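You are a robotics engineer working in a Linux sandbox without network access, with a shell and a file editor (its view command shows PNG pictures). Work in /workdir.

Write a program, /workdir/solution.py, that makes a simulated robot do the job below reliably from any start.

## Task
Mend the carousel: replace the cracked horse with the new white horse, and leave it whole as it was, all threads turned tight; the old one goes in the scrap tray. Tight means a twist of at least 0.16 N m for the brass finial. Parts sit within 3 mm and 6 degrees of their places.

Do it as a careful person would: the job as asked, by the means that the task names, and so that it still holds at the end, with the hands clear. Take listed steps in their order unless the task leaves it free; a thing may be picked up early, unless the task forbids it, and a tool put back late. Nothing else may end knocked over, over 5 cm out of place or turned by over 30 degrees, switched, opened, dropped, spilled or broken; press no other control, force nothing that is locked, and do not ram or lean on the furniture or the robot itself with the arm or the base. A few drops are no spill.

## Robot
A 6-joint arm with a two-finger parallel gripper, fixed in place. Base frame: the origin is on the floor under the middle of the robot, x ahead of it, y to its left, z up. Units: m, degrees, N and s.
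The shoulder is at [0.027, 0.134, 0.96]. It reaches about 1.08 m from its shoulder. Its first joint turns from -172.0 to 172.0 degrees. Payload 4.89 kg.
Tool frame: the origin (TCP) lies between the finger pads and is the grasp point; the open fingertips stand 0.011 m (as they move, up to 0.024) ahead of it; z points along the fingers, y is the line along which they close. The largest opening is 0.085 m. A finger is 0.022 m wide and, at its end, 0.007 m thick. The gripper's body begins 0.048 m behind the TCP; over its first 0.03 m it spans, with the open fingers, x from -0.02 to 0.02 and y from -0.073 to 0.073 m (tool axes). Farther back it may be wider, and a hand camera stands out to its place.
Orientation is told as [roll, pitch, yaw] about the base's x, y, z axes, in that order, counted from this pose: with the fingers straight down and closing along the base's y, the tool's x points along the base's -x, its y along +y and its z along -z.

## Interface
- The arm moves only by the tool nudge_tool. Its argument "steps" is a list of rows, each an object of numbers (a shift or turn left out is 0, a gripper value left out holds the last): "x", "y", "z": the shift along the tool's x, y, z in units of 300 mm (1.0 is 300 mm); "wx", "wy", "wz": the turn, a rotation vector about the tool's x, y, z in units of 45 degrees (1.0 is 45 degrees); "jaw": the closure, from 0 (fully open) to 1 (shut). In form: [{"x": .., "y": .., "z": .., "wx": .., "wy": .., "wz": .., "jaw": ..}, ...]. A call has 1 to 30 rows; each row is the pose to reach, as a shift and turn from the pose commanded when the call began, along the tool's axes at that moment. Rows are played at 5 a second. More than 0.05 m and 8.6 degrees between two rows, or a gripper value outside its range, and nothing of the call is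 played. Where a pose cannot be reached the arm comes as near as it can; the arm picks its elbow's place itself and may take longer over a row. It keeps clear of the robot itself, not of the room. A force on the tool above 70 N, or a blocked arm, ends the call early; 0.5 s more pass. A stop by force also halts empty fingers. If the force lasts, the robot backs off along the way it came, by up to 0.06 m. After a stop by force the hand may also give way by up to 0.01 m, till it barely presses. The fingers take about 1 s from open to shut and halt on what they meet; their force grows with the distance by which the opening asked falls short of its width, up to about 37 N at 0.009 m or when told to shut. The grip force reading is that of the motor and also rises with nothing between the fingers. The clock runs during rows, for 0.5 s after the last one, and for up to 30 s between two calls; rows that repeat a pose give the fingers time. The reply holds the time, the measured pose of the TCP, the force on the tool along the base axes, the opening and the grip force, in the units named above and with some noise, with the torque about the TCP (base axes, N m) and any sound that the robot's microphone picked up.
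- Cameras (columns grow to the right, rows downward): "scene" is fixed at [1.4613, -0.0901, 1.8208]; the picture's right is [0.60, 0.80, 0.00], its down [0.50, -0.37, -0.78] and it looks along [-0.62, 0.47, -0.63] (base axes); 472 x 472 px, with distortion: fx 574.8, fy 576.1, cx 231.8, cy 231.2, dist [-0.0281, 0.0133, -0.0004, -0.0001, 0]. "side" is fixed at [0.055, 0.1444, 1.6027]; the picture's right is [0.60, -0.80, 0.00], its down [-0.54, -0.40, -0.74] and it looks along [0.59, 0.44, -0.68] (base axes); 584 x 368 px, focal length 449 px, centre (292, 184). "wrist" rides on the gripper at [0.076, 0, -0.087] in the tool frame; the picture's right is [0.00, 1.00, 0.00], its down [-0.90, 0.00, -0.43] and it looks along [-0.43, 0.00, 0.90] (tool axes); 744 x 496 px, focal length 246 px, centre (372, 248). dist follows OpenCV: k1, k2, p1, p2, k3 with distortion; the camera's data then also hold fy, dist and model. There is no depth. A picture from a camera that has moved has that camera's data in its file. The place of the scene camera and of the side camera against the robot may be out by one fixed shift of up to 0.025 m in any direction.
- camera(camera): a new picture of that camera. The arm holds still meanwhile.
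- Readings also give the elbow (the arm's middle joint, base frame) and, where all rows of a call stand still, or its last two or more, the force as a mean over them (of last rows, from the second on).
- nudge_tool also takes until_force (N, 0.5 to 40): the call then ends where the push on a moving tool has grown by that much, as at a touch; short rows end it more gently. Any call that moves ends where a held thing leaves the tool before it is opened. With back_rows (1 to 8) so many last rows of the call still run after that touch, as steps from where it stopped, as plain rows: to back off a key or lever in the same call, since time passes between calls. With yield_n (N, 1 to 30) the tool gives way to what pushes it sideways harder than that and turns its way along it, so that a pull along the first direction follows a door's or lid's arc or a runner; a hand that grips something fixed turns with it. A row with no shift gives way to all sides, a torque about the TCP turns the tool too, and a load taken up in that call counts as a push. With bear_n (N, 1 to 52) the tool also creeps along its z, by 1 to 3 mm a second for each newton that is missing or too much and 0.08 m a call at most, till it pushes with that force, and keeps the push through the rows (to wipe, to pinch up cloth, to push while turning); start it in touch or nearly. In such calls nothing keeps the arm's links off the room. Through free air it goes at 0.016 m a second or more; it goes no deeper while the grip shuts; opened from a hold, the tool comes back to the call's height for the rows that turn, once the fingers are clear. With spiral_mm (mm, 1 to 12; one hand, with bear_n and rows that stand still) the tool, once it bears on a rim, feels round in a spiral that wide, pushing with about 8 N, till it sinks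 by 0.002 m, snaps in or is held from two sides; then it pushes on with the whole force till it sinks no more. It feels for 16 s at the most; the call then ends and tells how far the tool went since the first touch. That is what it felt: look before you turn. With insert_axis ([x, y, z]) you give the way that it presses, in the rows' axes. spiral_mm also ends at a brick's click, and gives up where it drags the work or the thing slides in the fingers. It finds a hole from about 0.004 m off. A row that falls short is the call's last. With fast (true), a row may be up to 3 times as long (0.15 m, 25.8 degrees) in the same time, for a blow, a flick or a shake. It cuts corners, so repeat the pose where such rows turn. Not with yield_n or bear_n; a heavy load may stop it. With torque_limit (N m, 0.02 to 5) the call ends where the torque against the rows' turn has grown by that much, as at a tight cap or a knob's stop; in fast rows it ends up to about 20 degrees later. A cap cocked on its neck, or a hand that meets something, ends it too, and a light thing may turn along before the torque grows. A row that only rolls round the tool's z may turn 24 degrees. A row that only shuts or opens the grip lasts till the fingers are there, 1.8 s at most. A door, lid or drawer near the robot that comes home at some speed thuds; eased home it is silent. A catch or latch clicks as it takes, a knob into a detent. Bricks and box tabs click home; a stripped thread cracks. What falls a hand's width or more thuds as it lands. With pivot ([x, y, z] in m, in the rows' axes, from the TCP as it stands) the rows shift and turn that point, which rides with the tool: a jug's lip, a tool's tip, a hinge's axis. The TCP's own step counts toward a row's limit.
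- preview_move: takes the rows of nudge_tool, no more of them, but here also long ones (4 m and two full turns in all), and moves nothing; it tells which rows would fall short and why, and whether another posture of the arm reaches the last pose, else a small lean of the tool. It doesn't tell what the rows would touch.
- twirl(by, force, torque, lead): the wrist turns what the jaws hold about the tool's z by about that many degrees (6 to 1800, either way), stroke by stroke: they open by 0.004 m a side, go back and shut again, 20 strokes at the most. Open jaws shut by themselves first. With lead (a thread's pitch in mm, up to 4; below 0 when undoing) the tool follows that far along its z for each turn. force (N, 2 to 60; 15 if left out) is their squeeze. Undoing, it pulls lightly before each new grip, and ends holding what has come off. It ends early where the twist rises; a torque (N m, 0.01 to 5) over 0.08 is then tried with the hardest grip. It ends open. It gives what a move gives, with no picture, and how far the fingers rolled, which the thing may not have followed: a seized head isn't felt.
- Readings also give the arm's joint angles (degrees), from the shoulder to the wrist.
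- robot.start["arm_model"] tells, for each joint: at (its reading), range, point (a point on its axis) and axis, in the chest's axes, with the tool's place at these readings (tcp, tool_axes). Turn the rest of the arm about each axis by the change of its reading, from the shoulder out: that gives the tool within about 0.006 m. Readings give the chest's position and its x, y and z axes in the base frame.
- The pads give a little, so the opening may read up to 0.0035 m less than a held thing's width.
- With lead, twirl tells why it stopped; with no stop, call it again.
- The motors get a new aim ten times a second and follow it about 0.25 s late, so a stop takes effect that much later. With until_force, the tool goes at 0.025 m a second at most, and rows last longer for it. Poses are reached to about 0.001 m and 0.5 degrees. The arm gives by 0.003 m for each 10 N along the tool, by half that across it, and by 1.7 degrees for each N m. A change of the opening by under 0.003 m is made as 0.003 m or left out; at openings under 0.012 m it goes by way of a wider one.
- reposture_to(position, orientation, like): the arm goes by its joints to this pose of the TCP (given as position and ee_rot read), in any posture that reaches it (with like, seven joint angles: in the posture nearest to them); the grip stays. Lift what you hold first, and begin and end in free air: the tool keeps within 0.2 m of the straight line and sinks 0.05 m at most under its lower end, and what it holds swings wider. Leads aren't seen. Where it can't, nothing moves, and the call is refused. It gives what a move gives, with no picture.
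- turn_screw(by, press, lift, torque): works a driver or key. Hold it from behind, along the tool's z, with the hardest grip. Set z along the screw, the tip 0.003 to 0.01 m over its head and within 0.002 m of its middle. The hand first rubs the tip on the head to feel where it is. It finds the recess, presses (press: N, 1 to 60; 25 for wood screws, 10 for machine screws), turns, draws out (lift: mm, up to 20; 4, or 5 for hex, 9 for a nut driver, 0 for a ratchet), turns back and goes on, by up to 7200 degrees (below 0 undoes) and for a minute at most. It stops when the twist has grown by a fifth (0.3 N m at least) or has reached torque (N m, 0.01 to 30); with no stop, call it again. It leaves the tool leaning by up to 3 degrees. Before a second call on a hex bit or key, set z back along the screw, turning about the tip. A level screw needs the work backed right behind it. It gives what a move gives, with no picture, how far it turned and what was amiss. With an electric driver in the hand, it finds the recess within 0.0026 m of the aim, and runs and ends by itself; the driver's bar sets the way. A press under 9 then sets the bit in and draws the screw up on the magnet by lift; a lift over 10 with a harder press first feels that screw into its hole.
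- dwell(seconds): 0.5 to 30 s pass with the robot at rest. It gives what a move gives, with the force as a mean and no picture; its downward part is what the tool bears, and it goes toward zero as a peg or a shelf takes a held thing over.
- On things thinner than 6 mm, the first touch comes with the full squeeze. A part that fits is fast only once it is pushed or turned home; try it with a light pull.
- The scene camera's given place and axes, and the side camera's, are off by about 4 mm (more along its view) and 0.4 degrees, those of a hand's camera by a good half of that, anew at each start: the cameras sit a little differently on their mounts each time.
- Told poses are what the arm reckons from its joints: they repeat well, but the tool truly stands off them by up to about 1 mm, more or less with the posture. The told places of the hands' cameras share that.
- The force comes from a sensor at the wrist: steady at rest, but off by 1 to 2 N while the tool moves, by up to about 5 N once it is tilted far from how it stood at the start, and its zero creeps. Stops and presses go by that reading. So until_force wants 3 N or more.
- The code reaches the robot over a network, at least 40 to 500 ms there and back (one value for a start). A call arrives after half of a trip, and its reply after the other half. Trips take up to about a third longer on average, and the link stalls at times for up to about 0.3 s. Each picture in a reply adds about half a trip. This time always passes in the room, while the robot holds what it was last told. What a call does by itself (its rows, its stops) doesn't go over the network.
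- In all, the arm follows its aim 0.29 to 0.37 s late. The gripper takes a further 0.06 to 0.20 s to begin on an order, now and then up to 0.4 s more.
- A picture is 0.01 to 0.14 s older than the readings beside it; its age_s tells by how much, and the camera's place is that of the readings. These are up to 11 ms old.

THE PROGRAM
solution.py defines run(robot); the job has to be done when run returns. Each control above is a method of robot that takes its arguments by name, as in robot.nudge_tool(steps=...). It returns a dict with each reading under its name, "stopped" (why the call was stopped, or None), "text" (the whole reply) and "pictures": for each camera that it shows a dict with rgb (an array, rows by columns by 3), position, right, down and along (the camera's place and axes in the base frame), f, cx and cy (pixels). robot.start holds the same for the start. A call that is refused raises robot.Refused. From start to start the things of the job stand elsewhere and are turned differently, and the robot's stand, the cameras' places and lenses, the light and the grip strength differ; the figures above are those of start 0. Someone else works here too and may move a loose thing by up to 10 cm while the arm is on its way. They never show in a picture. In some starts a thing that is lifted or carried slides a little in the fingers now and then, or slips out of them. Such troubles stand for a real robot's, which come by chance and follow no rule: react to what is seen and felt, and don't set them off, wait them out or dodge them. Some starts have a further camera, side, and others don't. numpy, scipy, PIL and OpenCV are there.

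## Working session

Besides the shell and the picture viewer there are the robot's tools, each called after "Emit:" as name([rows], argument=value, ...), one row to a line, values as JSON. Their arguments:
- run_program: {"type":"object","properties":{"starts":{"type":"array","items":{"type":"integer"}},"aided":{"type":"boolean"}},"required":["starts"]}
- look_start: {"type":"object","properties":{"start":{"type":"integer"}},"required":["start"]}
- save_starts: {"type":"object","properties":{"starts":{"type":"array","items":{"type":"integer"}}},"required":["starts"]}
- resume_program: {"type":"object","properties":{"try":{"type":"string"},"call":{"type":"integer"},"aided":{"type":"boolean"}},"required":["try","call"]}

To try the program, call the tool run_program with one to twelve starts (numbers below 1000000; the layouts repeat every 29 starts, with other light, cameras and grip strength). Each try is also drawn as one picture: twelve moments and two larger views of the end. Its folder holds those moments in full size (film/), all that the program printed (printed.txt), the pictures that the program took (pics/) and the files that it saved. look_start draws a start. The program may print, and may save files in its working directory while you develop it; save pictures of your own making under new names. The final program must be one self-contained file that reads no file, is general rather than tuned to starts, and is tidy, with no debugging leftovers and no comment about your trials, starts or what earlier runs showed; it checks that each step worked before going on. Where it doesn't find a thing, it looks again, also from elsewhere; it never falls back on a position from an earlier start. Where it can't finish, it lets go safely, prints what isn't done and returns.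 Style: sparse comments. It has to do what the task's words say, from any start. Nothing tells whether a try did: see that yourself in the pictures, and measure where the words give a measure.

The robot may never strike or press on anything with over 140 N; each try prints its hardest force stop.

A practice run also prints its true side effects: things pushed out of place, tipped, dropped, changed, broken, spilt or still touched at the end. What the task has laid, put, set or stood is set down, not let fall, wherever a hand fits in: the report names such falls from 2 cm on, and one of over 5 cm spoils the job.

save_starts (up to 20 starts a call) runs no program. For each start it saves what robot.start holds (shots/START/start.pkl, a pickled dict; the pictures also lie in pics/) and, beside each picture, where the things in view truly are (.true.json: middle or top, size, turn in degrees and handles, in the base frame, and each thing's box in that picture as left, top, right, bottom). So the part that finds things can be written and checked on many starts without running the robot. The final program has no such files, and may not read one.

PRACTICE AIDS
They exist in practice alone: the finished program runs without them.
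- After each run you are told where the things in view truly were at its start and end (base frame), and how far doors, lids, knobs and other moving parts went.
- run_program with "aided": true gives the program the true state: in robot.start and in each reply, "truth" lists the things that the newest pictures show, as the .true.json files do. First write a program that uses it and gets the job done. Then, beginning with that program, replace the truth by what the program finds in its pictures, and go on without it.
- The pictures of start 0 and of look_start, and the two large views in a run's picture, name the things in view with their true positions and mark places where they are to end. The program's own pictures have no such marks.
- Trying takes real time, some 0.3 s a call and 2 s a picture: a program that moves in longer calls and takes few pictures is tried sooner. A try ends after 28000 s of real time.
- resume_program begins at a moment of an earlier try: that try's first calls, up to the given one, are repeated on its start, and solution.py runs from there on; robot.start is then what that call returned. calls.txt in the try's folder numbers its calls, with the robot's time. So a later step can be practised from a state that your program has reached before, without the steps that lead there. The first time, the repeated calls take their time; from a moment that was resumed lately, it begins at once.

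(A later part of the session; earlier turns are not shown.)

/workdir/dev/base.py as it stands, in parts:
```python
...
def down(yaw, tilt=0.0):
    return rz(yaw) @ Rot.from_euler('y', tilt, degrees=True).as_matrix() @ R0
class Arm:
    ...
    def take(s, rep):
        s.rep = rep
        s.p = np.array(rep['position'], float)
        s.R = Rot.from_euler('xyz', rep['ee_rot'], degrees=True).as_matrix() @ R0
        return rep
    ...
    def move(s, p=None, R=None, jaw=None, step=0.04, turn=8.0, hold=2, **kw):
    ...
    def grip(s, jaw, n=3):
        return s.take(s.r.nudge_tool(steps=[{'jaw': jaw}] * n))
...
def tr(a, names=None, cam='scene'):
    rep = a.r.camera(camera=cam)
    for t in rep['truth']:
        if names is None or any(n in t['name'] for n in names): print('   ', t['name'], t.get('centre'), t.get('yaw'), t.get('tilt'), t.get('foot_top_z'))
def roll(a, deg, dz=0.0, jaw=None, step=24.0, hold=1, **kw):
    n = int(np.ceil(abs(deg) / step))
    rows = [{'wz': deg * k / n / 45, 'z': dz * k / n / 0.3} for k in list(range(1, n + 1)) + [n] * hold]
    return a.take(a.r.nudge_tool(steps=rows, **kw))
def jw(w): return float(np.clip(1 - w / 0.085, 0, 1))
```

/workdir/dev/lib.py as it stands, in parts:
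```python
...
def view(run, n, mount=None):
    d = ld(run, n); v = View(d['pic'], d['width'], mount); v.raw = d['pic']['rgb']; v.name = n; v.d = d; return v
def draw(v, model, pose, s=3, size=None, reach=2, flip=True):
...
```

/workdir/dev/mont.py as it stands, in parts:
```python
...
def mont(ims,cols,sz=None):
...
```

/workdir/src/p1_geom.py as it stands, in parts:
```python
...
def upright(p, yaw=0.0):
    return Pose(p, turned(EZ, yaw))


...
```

View /workdir/dev/m1.png

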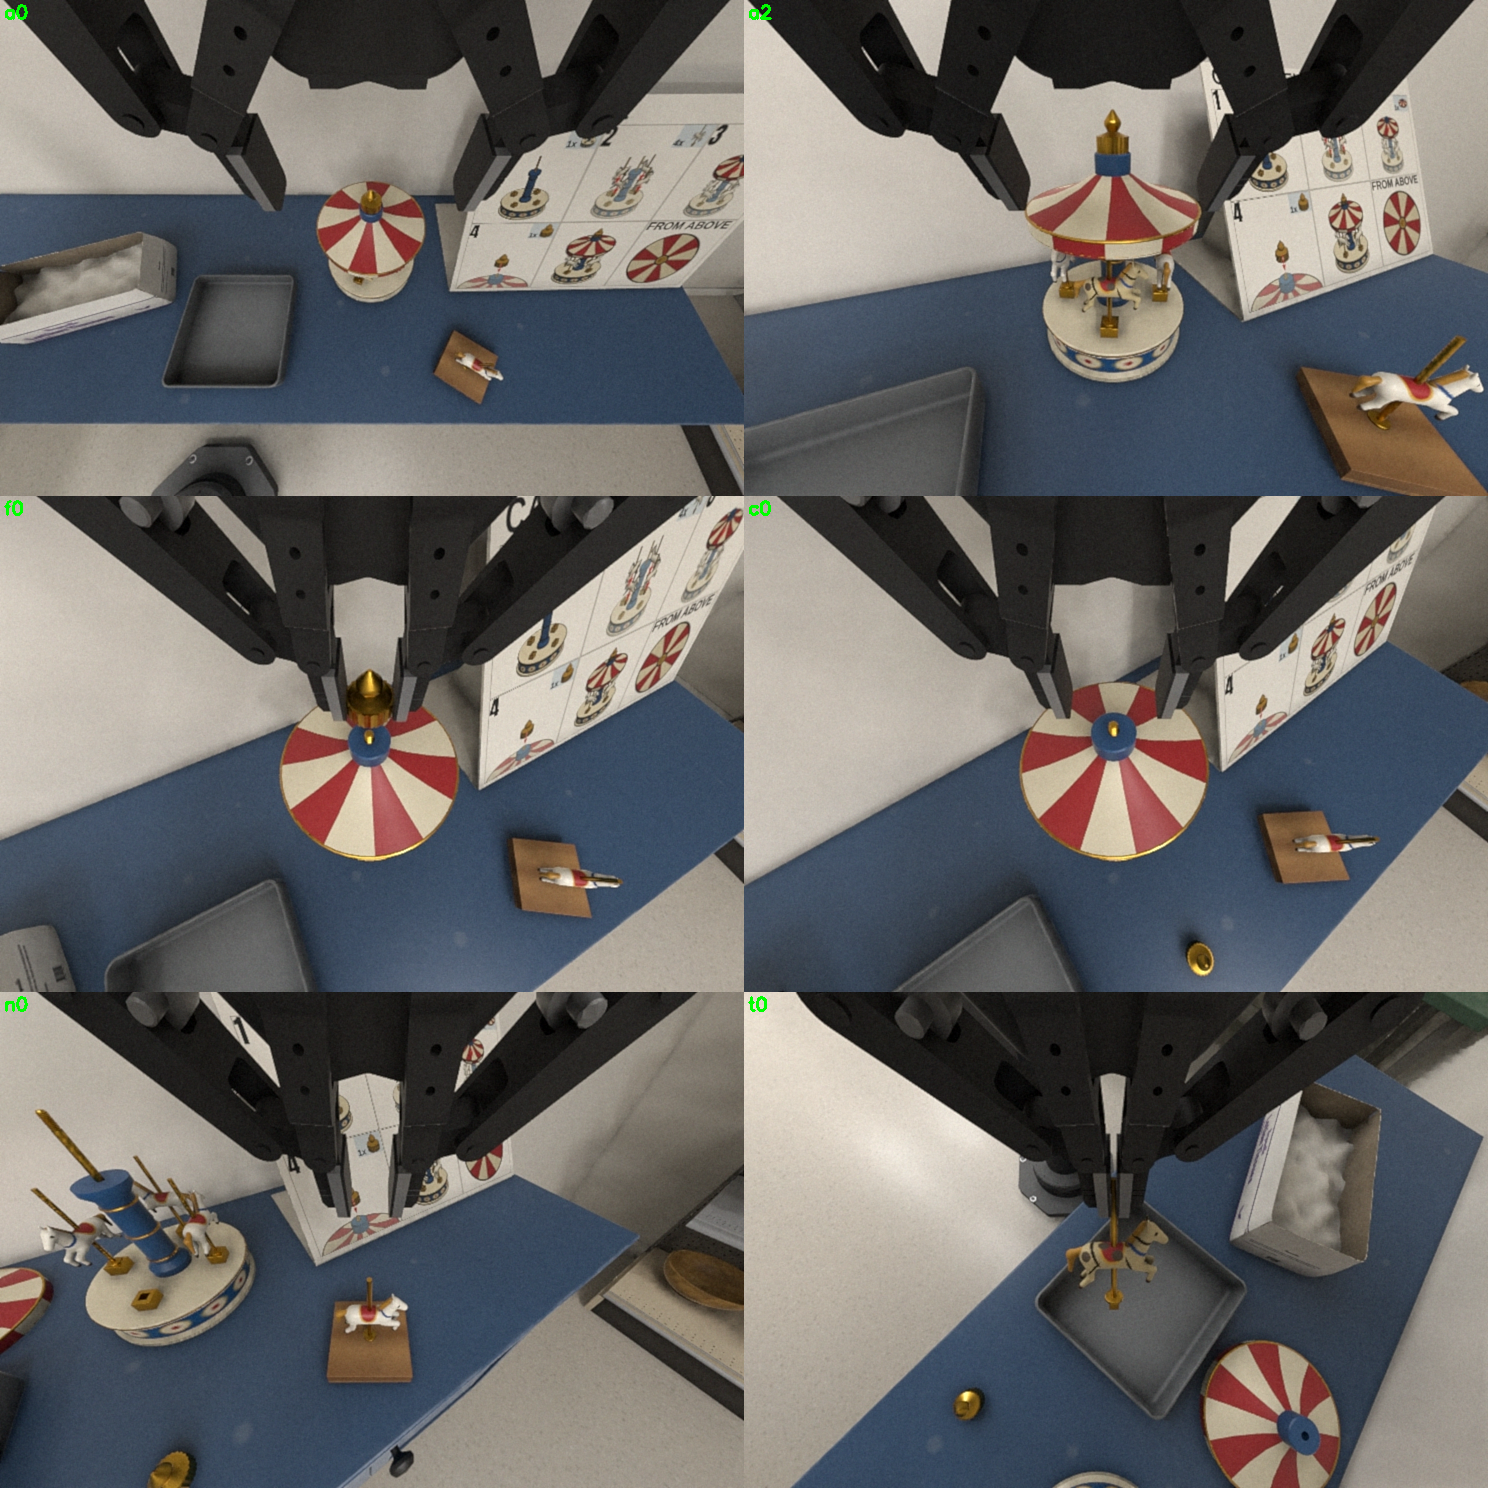

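View /workdir/dev/m2.png

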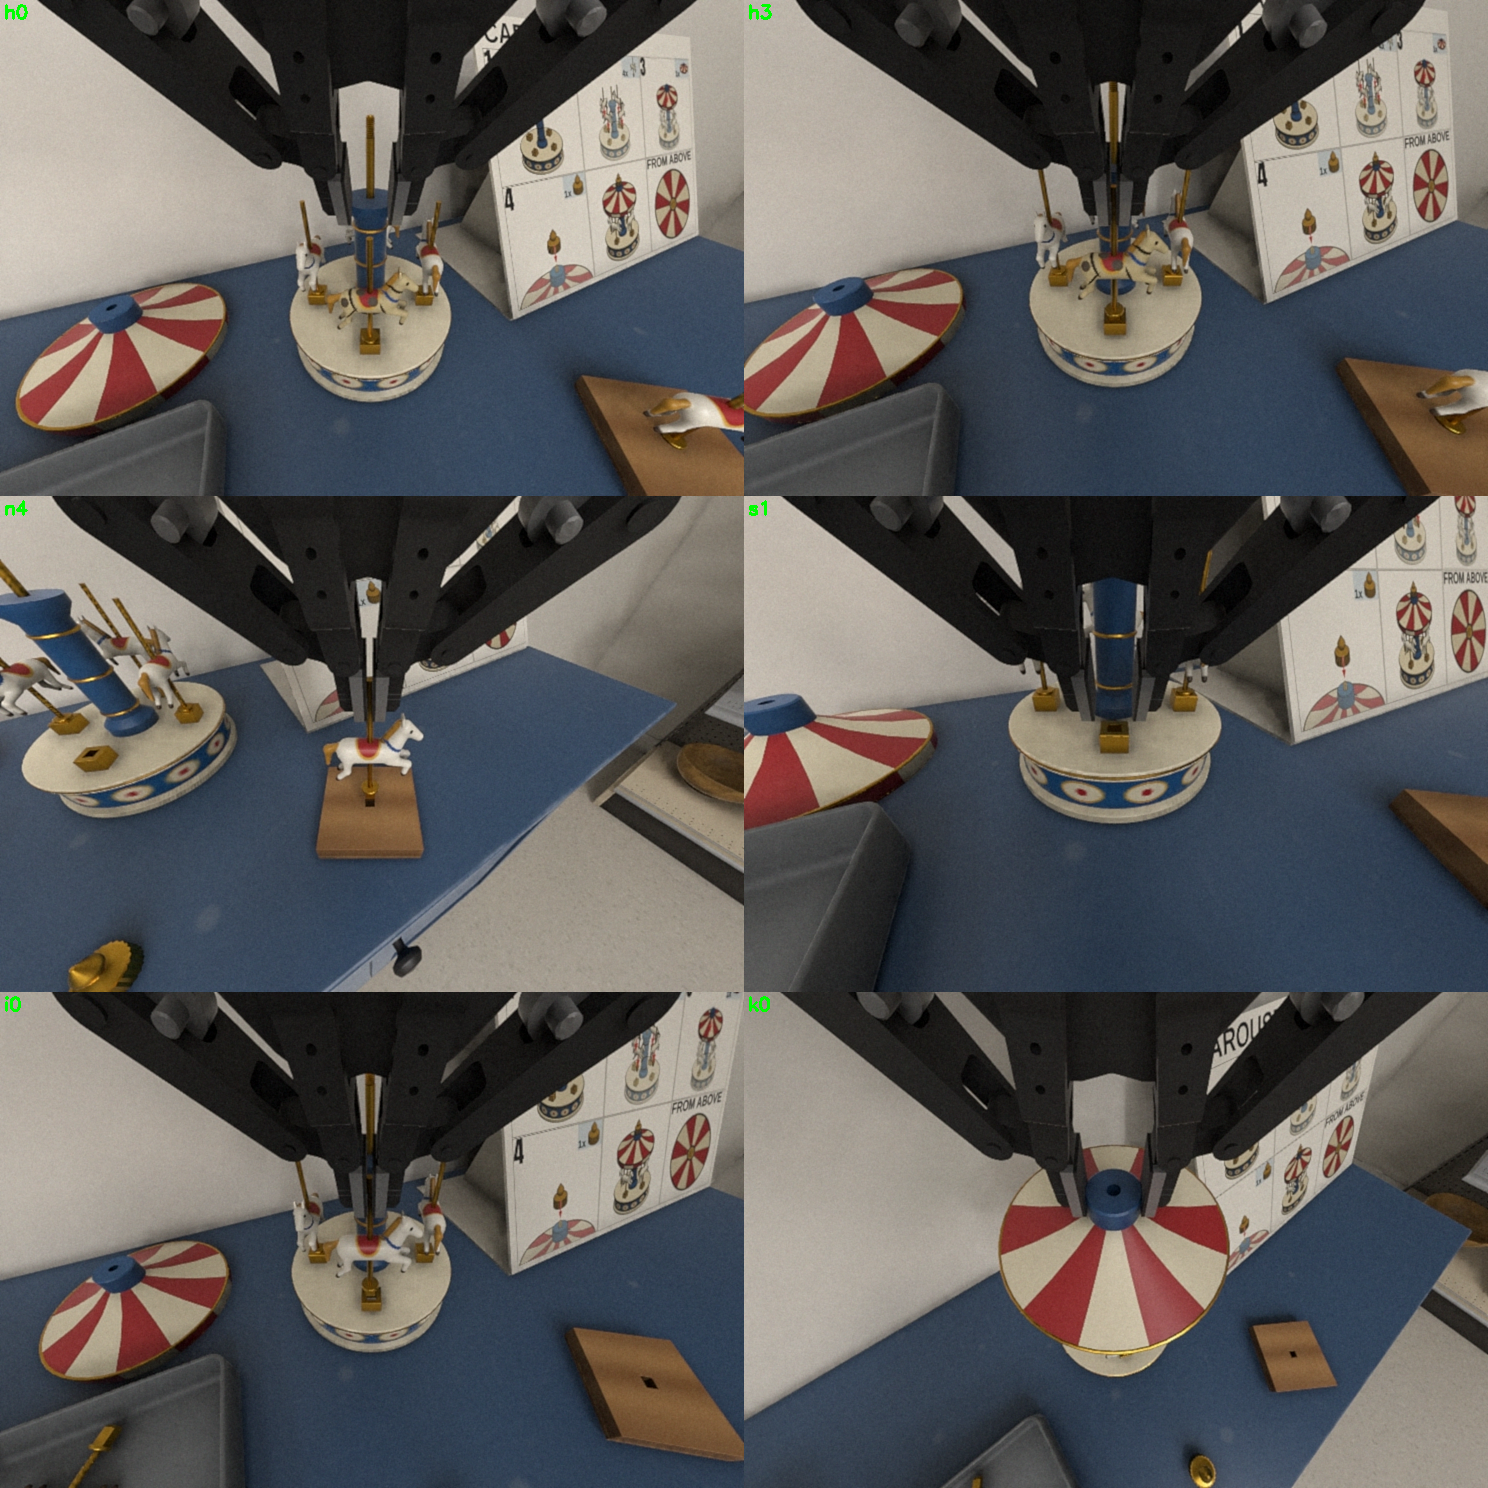

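```bash
cd /workdir; cat > dev/e7.py <<'E'
def short(a, tag):
    r = a.rep; print(tag, r['time'], r['position'], r['ee_rot'], r.get('mean force', r['force']), r['torque'], r['width'], r['grasp_force'], (r['stopped'] or '')[:90], [l for l in r['text'].split('\n') if 'sound' in l or 'hear' in l or 'mean tor' in l])
def run(robot):
    a = Arm(robot)
    c = np.array([0.573, 0.6852])
    a.move([*c, 1.05], down(53), jaw=jw(0.04), hold=4); a.move([*c, 1.0145], down(53), step=0.02, hold=4); short(a, 'at'); print(a.rep['text'])
    a.grip(1, 1); short(a, 'grip')
    for k in range(1, 14):
        a.take(robot.nudge_tool(steps=[{'wz': -3 / 45}] * 3)); short(a, 'undo')
    tr(a, ['finial', 'base'])
    roll(a, -30); short(a, 'back')
    for k in range(24):
        a.take(robot.nudge_tool(steps=[{'wz': 4 / 45}] * 3)); short(a, 'step')
        if k % 4 == 3 and k > 12: tr(a, ['finial', 'base'])
        if abs(a.rep['torque'][2]) > 0.3: break
    print(a.rep['text'])
    tr(a, ['finial', 'base'])
    roll(a, -90); short(a, 'back')
    roll(a, 120, step=5.2, torque_limit=0.08); short(a, 'lim 0.08'); print(a.rep['text']); tr(a, ['finial', 'base'])
    a.take(robot.dwell(seconds=1)); short(a, 'dwell'); print(a.rep['text'])
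    roll(a, -90); short(a, 'back')
    roll(a, 120, step=20, torque_limit=0.1); short(a, 'lim 0.1 fast'); tr(a, ['finial', 'base'])
    roll(a, -90); short(a, 'back')
    a.take(robot.twirl(by=180, torque=0.22, lead=1)); short(a, 'twirl'); print(a.rep['text']); tr(a, ['finial', 'base'])
    a.move(a.p + [0, 0, 0.04])
E
cat dev/base.py dev/e7.py > solution.py
```

```text
(no output)
```

Emit:
run_program(starts=[0], aided=true)

```text
start 0: the program ran to its end; ended at 85 s after 54 calls; force stops 0; side effects: none; picture: runs/010_start0/film.png
truly, at the start (base frame, m): carousel base middle [0.573, 0.685, 0.899], turned -23.0 degrees; white horse middle [0.722, 0.509, 0.855], turned -32.0 degrees; white horse middle [0.619, 0.666, 0.891], turned 67.0 degrees; white horse middle [0.592, 0.731, 0.891], turned 157.0 degrees; white horse middle [0.526, 0.704, 0.891], turned -113.0 degrees; striped canopy middle [0.573, 0.685, 0.961], turned -23.0 degrees; brass finial middle [0.573, 0.685, 1.004], turned -23.0 degrees; cracked horse middle [0.554, 0.639, 0.891], turned -23.0 degrees; scrap tray top [0.355, 0.565, 0.804], turned 0.0 degrees
truly, at the end (base frame, m): carousel base middle [0.573, 0.685, 0.899], turned -23.0 degrees; white horse middle [0.722, 0.509, 0.855], turned -32.0 degrees; white horse middle [0.619, 0.666, 0.891], turned 67.0 degrees; white horse middle [0.592, 0.731, 0.891], turned 157.0 degrees; white horse middle [0.526, 0.704, 0.891], turned -113.0 degrees; striped canopy middle [0.573, 0.685, 0.961], turned -23.0 degrees; brass finial middle [0.573, 0.685, 1.004], turned -38.0 degrees; cracked horse middle [0.554, 0.639, 0.891], turned -23.0 degrees; scrap tray top [0.355, 0.565, 0.804], turned 0.0 degrees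; wooden block middle [0.722, 0.51, 0.808], turned -32.0 degrees; scrap tray middle [0.355, 0.565, 0.817], turned 0.0 degrees; leaflet middle [0.922, 0.73, 0.933], turned 1.0 degrees
truly, parts that move: top wrapping sideboard drawer slides from 0 (shut) to 308 (open) mm: 0 at the start, 0 to 0 on the way, 0 at the end
row 16: the torque grew by the amount asked; the commanded pose is now the meas []
time: 60.0
position: [0.5727, 0.6855, 1.0152]
ee_rot: [0.0, 0.0, 53.7]
force: [-0.1, -0.3, 0.1]
torque: [0.04, -0.02, -0.08]
width: 0.0244
grasp_force: 37.1
joint angles: [44.2, 57.9, 0.0, 21.6, 79.5, 90.0, -9.5]
elbow: [0.313, 0.2559, 1.1861]
joints allow a turn about the tool's z of: [180.0, -160.0]
chest position: [-0.0001, -0.0002, 0.9601]
chest axes: [[1.0, 0.0, 0.0], [0.0, 1.0, 0.0], [0.0, 0.0, 1.0]]
stopped in row 16: the torque grew by the amount asked; the commanded pose is now the measured one
    carousel base [0.573, 0.685, 0.899] -23.0 0 [0.8, 0.998]
    brass finial [0.573, 0.685, 1.004] -21.0 0 [0.989, 1.019]
dwell 61.6 [0.5727, 0.6855, 1.0152] [0.0, 0.0, 53.8] [-0.18, -0.32, 0.15] [0.04, -0.04, -0.06] 0.0244 37.0  []
time: 61.6
position: [0.5727, 0.6855, 1.0152]
ee_rot: [0.0, 0.0, 53.8]
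force: [-0.3, -0.4, 0.1]
mean force: [-0.18, -0.32, 0.15]
torque: [0.04, -0.04, -0.06]
width: 0.0244
grasp_force: 37.0
joint angles: [44.2, 57.9, 0.0, 21.6, 79.5, 90.0, -9.6]
elbow: [0.313, 0.2559, 1.1861]
chest position: [-0.0001, -0.0002, 0.9601]
chest axes: [[1.0, 0.0, 0.0], [0.0, 1.0, 0.0], [0.0, 0.0, 1.0]]
back 63.3 [0.5724, 0.6854, 1.0154] [0.0, 0.1, 143.9] [-0.3, -0.3, 0.3] [0.03, 0.0, -0.01] 0.0244 36.6  []
lim 0.1 fast 65.2 [0.5727, 0.6854, 1.0151] [0.0, 0.0, 39.7] [-0.1, -0.5, 0.1] [0.1, -0.04, -0.25] 0.0244 36.6 stopped in row 7: the torque grew by the amount asked; the commanded pose is now the measu []
    carousel base [0.573, 0.685, 0.899] -23.0 0 [0.8, 0.998]
    brass finial [0.573, 0.685, 1.004] -36.0 0 [0.989, 1.019]
back 67.0 [0.5724, 0.6855, 1.0153] [0.0, 0.1, 130.6] [0.0, -0.4, 0.2] [0.03, 0.07, 0.0] 0.0244 36.5  []
twirl 82.1 [0.5728, 0.6855, 1.0151] [0.0, 0.0, 38.0] [-0.1, -0.42, -0.06] [0.1, -0.01, 0.01] 0.0376 0.1 the twist at the wrist rose to the torque asked for []
time: 82.1
position: [0.5728, 0.6855, 1.0151]
ee_rot: [0.0, 0.0, 38.0]
force: [0.0, -0.6, 0.0]
mean force: [-0.1, -0.42, -0.06]
torque: [0.1, -0.01, 0.01]
width: 0.0376
grasp_force: 0.1
joint angles: [44.2, 57.9, 0.0, 21.7, 79.5, 90.0, 6.2]
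elbow: [0.3129, 0.256, 1.186]
chest position: [-0.0001, -0.0002, 0.9601]
chest axes: [[1.0, 0.0, 0.0], [0.0, 1.0, 0.0], [0.0, 0.0, 1.0]]
fingers rolled: 80.0
strokes: 3
stopped: the twist at the wrist rose to the torque asked for
    carousel base [0.573, 0.685, 0.899] -23.0 0 [0.8, 0.998]
    brass finial [0.573, 0.685, 1.004] -38.0 0 [0.989, 1.019]
```

```bash
cd /workdir; grep -v "^[a-z_ ]*:" runs/010_start0/printed.txt | cut -c1-170 | head -75
```

```text
at 6.2 [0.5729, 0.6853, 1.0151] [-0.1, 0.1, 52.9] [0.33, -0.2, -0.06] [0.08, 0.05, 0.04] 0.0408 0.1  []
joints allow a turn about the tool's z of: [180.0, -160.0]
grip 7.7 [0.5726, 0.6856, 1.0152] [0.0, 0.1, 53.4] [-0.24, 0.33, 0.04] [0.07, 0.07, 0.04] 0.0248 37.2  []
undo 9.0 [0.5726, 0.6856, 1.0152] [0.0, 0.1, 56.1] [-0.56, -0.13, 0.29] [0.09, 0.02, -0.06] 0.0248 37.0  []
undo 10.3 [0.5726, 0.6856, 1.0152] [0.0, 0.1, 59.3] [-0.4, -0.19, 0.29] [0.06, -0.04, -0.03] 0.0248 36.6  []
undo 11.6 [0.5726, 0.6856, 1.0152] [0.0, 0.1, 62.0] [-0.03, -0.23, 0.35] [0.05, 0.03, -0.01] 0.0248 37.0  []
undo 12.9 [0.5725, 0.6856, 1.0152] [0.0, 0.1, 65.0] [-0.17, -0.05, 0.37] [-0.02, 0.01, -0.01] 0.0248 36.7  []
undo 14.2 [0.5725, 0.6856, 1.0152] [0.0, 0.1, 68.1] [-0.02, -0.41, 0.22] [0.07, 0.01, 0.02] 0.0248 36.9  []
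undo 15.5 [0.5725, 0.6856, 1.0152] [0.0, 0.1, 71.1] [-0.23, -0.22, 0.62] [0.04, -0.08, -0.03] 0.0248 37.3  []
undo 16.8 [0.5725, 0.6856, 1.0153] [0.0, 0.1, 74.2] [-0.04, -0.3, 0.12] [0.1, 0.06, 0.01] 0.0248 37.0  []
undo 18.1 [0.5725, 0.6856, 1.0153] [0.0, 0.1, 77.2] [0.03, -0.46, 0.34] [0.08, 0.01, -0.01] 0.0248 36.8  []
undo 19.4 [0.5725, 0.6856, 1.0153] [0.0, 0.1, 79.9] [-0.19, -0.47, -0.06] [0.06, -0.04, -0.02] 0.0248 37.0  []
undo 20.6 [0.5725, 0.6856, 1.0153] [0.0, 0.1, 83.0] [-0.46, -0.35, 0.18] [0.07, -0.04, -0.01] 0.0248 36.8  []
undo 21.9 [0.5725, 0.6856, 1.0153] [0.0, 0.1, 86.2] [-0.02, -0.32, 0.08] [0.07, -0.01, -0.01] 0.0248 37.1  []
undo 23.2 [0.5725, 0.6856, 1.0153] [0.0, 0.1, 89.1] [-0.18, 0.06, 0.04] [0.01, 0.0, -0.02] 0.0248 36.8  []
undo 24.5 [0.5724, 0.6856, 1.0153] [0.0, 0.1, 92.2] [-0.21, -0.08, -0.01] [0.05, -0.04, -0.01] 0.0248 37.0  []
    carousel base [0.573, 0.685, 0.899] -23.0 0 [0.8, 0.998]
    brass finial [0.573, 0.685, 1.004] 16.0 0 [0.989, 1.019]
back 25.9 [0.5724, 0.6855, 1.0154] [0.0, 0.1, 122.2] [-0.4, -0.4, 0.3] [0.06, -0.04, 0.0] 0.0248 36.8  []
step 27.2 [0.5725, 0.6855, 1.0154] [0.0, 0.1, 118.0] [0.09, -0.64, 0.14] [0.17, 0.01, 0.03] 0.0248 36.5  []
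step 28.5 [0.5725, 0.6855, 1.0154] [0.0, 0.1, 114.1] [0.02, 0.05, 0.14] [0.05, 0.03, 0.04] 0.0248 36.7  []
step 29.8 [0.5725, 0.6855, 1.0153] [0.0, 0.1, 110.0] [-0.05, -0.24, 0.28] [0.08, 0.0, 0.04] 0.0248 36.4  []
step 31.1 [0.5725, 0.6855, 1.0153] [0.0, 0.1, 106.3] [0.01, -0.17, 0.27] [0.06, 0.02, 0.05] 0.0248 36.4  []
step 32.4 [0.5725, 0.6855, 1.0153] [0.0, 0.1, 102.1] [-0.18, -0.22, 0.48] [0.04, -0.01, 0.04] 0.0248 36.9  []
step 33.6 [0.5725, 0.6855, 1.0153] [0.0, 0.1, 98.2] [0.03, -0.38, 0.29] [0.06, -0.04, 0.03] 0.0248 36.9  []
step 34.9 [0.5725, 0.6855, 1.0153] [0.0, 0.1, 94.3] [-0.16, -0.38, 0.26] [0.03, -0.03, 0.03] 0.0248 36.3  []
step 36.2 [0.5726, 0.6855, 1.0153] [0.0, 0.1, 90.1] [0.02, -0.41, 0.4] [0.13, -0.01, 0.02] 0.0248 37.0  []
step 37.5 [0.5726, 0.6855, 1.0153] [0.0, 0.1, 86.3] [-0.09, -0.34, 0.13] [0.1, -0.03, 0.03] 0.0248 37.3  []
step 38.8 [0.5726, 0.6855, 1.0153] [0.0, 0.1, 82.2] [0.25, -0.14, 0.24] [0.04, 0.02, 0.03] 0.0248 36.9  []
step 40.1 [0.5726, 0.6855, 1.0153] [0.0, 0.1, 78.1] [0.44, -0.35, 0.22] [0.08, 0.09, 0.04] 0.0248 36.9  []
step 41.4 [0.5726, 0.6855, 1.0152] [0.0, 0.1, 74.2] [0.22, -0.29, 0.33] [0.03, 0.04, 0.04] 0.0248 36.8  []
step 42.7 [0.5726, 0.6855, 1.0152] [0.0, 0.1, 70.1] [-0.01, -0.66, 0.6] [0.13, -0.07, 0.04] 0.0248 36.6  []
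step 44.0 [0.5726, 0.6855, 1.0152] [0.0, 0.0, 66.4] [0.1, -0.28, 0.45] [0.05, -0.03, 0.03] 0.0248 36.7  []
step 45.3 [0.5726, 0.6855, 1.0152] [0.0, 0.0, 62.3] [0.11, -0.16, 0.44] [0.02, 0.0, 0.03] 0.0248 36.4  []
step 46.6 [0.5727, 0.6855, 1.0152] [0.0, 0.0, 58.2] [0.0, -0.42, 0.34] [0.03, -0.03, 0.05] 0.0248 36.6  []
    carousel base [0.573, 0.685, 0.899] -23.0 0 [0.8, 0.998]
    brass finial [0.573, 0.685, 1.004] -18.0 0 [0.989, 1.019]
step 47.9 [0.5727, 0.6854, 1.0152] [0.0, 0.0, 54.2] [-0.02, -0.48, 0.3] [0.01, 0.0, 0.09] 0.0248 36.8  []
step 49.2 [0.5727, 0.6854, 1.0152] [0.0, 0.0, 50.2] [-0.15, -0.2, 0.28] [0.07, -0.05, 0.12] 0.0248 36.9  []
step 50.5 [0.5727, 0.6854, 1.0152] [0.0, 0.0, 46.5] [0.11, -0.54, 0.33] [0.07, -0.03, 0.2] 0.0248 36.4  []
step 51.8 [0.5727, 0.6854, 1.0152] [0.0, 0.0, 42.3] [0.02, -0.2, 0.14] [0.01, 0.01, 0.19] 0.0244 37.0  []
    carousel base [0.573, 0.685, 0.899] -23.0 0 [0.8, 0.998]
    brass finial [0.573, 0.685, 1.004] -33.0 0 [0.989, 1.019]
step 53.2 [0.5727, 0.6854, 1.0151] [-0.1, 0.0, 38.7] [-0.15, -0.42, 0.52] [0.1, 0.0, 0.22] 0.0244 36.5  []
step 54.5 [0.5727, 0.6854, 1.0151] [-0.1, 0.0, 34.4] [0.28, -0.65, 0.36] [0.06, -0.06, 0.32] 0.0248 36.4  []
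joints allow a turn about the tool's z of: [160.0, -180.0]
    carousel base [0.573, 0.685, 0.899] -23.0 0 [0.8, 0.998]
    brass finial [0.573, 0.685, 1.004] -39.0 0 [0.989, 1.019]
back 56.3 [0.5724, 0.6855, 1.0154] [-0.1, 0.1, 124.1] [-0.4, -0.8, 0.0] [0.09, 0.05, 0.03] 0.0244 36.7  []
lim 0.08 60.0 [0.5727, 0.6855, 1.0152] [0.0, 0.0, 53.7] [-0.1, -0.3, 0.1] [0.04, -0.02, -0.08] 0.0244 37.1 stopped in row 16: the torque grew by the amount asked; the com
joints allow a turn about the tool's z of: [180.0, -160.0]
stopped in row 16: the torque grew by the amount asked; the commanded pose is now the measured one
    carousel base [0.573, 0.685, 0.899] -23.0 0 [0.8, 0.998]
    brass finial [0.573, 0.685, 1.004] -21.0 0 [0.989, 1.019]
dwell 61.6 [0.5727, 0.6855, 1.0152] [0.0, 0.0, 53.8] [-0.18, -0.32, 0.15] [0.04, -0.04, -0.06] 0.0244 37.0  []
back 63.3 [0.5724, 0.6854, 1.0154] [0.0, 0.1, 143.9] [-0.3, -0.3, 0.3] [0.03, 0.0, -0.01] 0.0244 36.6  []
lim 0.1 fast 65.2 [0.5727, 0.6854, 1.0151] [0.0, 0.0, 39.7] [-0.1, -0.5, 0.1] [0.1, -0.04, -0.25] 0.0244 36.6 stopped in row 7: the torque grew by the amount asked; the c
    carousel base [0.573, 0.685, 0.899] -23.0 0 [0.8, 0.998]
    brass finial [0.573, 0.685, 1.004] -36.0 0 [0.989, 1.019]
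back 67.0 [0.5724, 0.6855, 1.0153] [0.0, 0.1, 130.6] [0.0, -0.4, 0.2] [0.03, 0.07, 0.0] 0.0244 36.5  []
twirl 82.1 [0.5728, 0.6855, 1.0151] [0.0, 0.0, 38.0] [-0.1, -0.42, -0.06] [0.1, -0.01, 0.01] 0.0376 0.1 the twist at the wrist rose to the torque asked for []
    carousel base [0.573, 0.685, 0.899] -23.0 0 [0.8, 0.998]
    brass finial [0.573, 0.685, 1.004] -38.0 0 [0.989, 1.019]
```

```bash
cd /workdir; cat dev/models.py | sed -n '/def calibrate/,$p'; cat > dev/t6.py <<'E'
from dev.lib import *
m=np.load('dev/mount0.npy')
ims=[]
for r,n,P in [('003_start0',f'a{k}',(0.573,0.6852,0.989)) for k in (1,2,3,4,5)]+[('006_start0','f0',None),('006_start0','f1',None),('006_start0','f2',None),('006_start0','c0',(0.5497,0.5,0.8)),('007_start0','t0',(0.5497,0.5,0.8)),('007_start0','n0',(0.5497,0.5,0.8)),('008_start0','k0',(0.5497,0.5,0.8))]:
    v=view(r,n,m)
    t=[x for x in v.d['truth'] if 'finial' in x['name']]
    if P is None: P=np.r_[t[0]['centre'][:2],t[0]['foot_top_z'][0]] if t else v.d['p']-[0,0,0.0257]
    p=fit(finial_model,[v],upright(P),(0.003,0.003,0.001,0,0)); print(n,P,ps(p))
    ims.append(draw(v,finial_model,p))
cv2.imwrite('dev/m1.png',mont(ims,4,(400,400)))
E
python3 -m dev.t6
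```

```text
def calibrate(groups, keys, mount, free_mount=True, rounds=(4, 3, 2, 2), prior=3.0):
    """groups: list of (model, views, pose, sigma6 in mm/deg)"""
    D0 = np.array([D[k] for k in keys]); n = len(keys)
    x = np.r_[D0, mount[:3] / MM, np.degrees(mount[3:]), np.zeros(6 * len(groups))]; x0 = x.copy()
    def apply(x):
        for k, v in zip(keys, x): D[k] = float(v)
        if free_mount: mount[:] = np.r_[x[n:n + 3] * MM, np.radians(x[n + 3:n + 6])]
        return [Pose(g[2].p + x[n + 6 + 6 * i:n + 9 + 6 * i] * MM, Rotation.from_rotvec(x[n + 9 + 6 * i:n + 12 + 6 * i], degrees=True).as_matrix() @ g[2].R) for i, g in enumerate(groups)]
    sig = np.r_[[prior] * n, [3] * 3, [.5] * 3, np.concatenate([g[3] for g in groups])]
    for reach in rounds:
        poses = apply(x); found = []
        for i, g in enumerate(groups):
            for v in g[1]:
                eye = poses[i].inv()(v.eye); _, t, nr, ok, vis = find_edges(v, g[0](eye), poses[i], reach); found.append((i, v, eye, t, nr, ok))
        def res(x):
            poses = apply(x)
            out = [(((t - v.project(poses[i](groups[i][0](eye)[:, :3]))) * nr).sum(1))[ok] for i, v, eye, t, nr, ok in found]
            m = np.concatenate(out); s = reach / 4
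            return np.r_[m / np.sqrt(1 + (m / s) ** 2), 0.4 * (x - x0) / sig]
        x = least_squares(res, x, diff_step=None, max_nfev=8, x_scale=1.0).x
        r = res(x)[:-len(x)]; print('reach', reach, 'median', np.median(np.abs(r)).round(3), len(r))
    poses = apply(x)
    print({k: round(D[k], 2) for k in keys}); print('mount', (mount[:3] / MM).round(2), np.degrees(mount[3:]).round(2))
    for p in poses: print(ps(p))
    return poses
def save(): json.dump(D, open('/workdir/dev/D.json', 'w'))
a1 (0.573, 0.6852, 0.989) [572.58 685.05 988.8 ] yaw 0.00 lean 0.00 sup 0.71
a2 (0.573, 0.6852, 0.989) [572.42 685.71 988.46] yaw 0.00 lean 0.00 sup 0.73
a3 (0.573, 0.6852, 0.989) [572.92 686.59 988.51] yaw 0.00 lean 0.00 sup 0.24
a4 (0.573, 0.6852, 0.989) [573.  685.2 989. ] yaw 0.00 lean 0.00 sup 0.00
a5 (0.573, 0.6852, 0.989) [573.  685.2 989. ] yaw 0.00 lean 0.00 sup 0.00
f0 [0.574 0.685 1.026] [ 573.36  685.4  1025.69] yaw 0.00 lean 0.00 sup 0.57
f1 [0.55  0.5   0.814] [549.41 499.76 813.99] yaw 0.00 lean 0.00 sup 0.50
f2 [0.55 0.5  0.8 ] [549.23 500.01 799.74] yaw 0.00 lean 0.00 sup 0.82
c0 (0.5497, 0.5, 0.8) [549.59 499.84 800.06] yaw 0.00 lean 0.00 sup 0.74
t0 (0.5497, 0.5, 0.8) [549.97 500.11 799.95] yaw 0.00 lean 0.00 sup 0.50
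n0 (0.5497, 0.5, 0.8) [549.06 500.06 799.96] yaw 0.00 lean 0.00 sup 0.73
k0 (0.5497, 0.5, 0.8) [549.47 500.01 800.02] yaw 0.00 lean 0.00 sup 0.62
```

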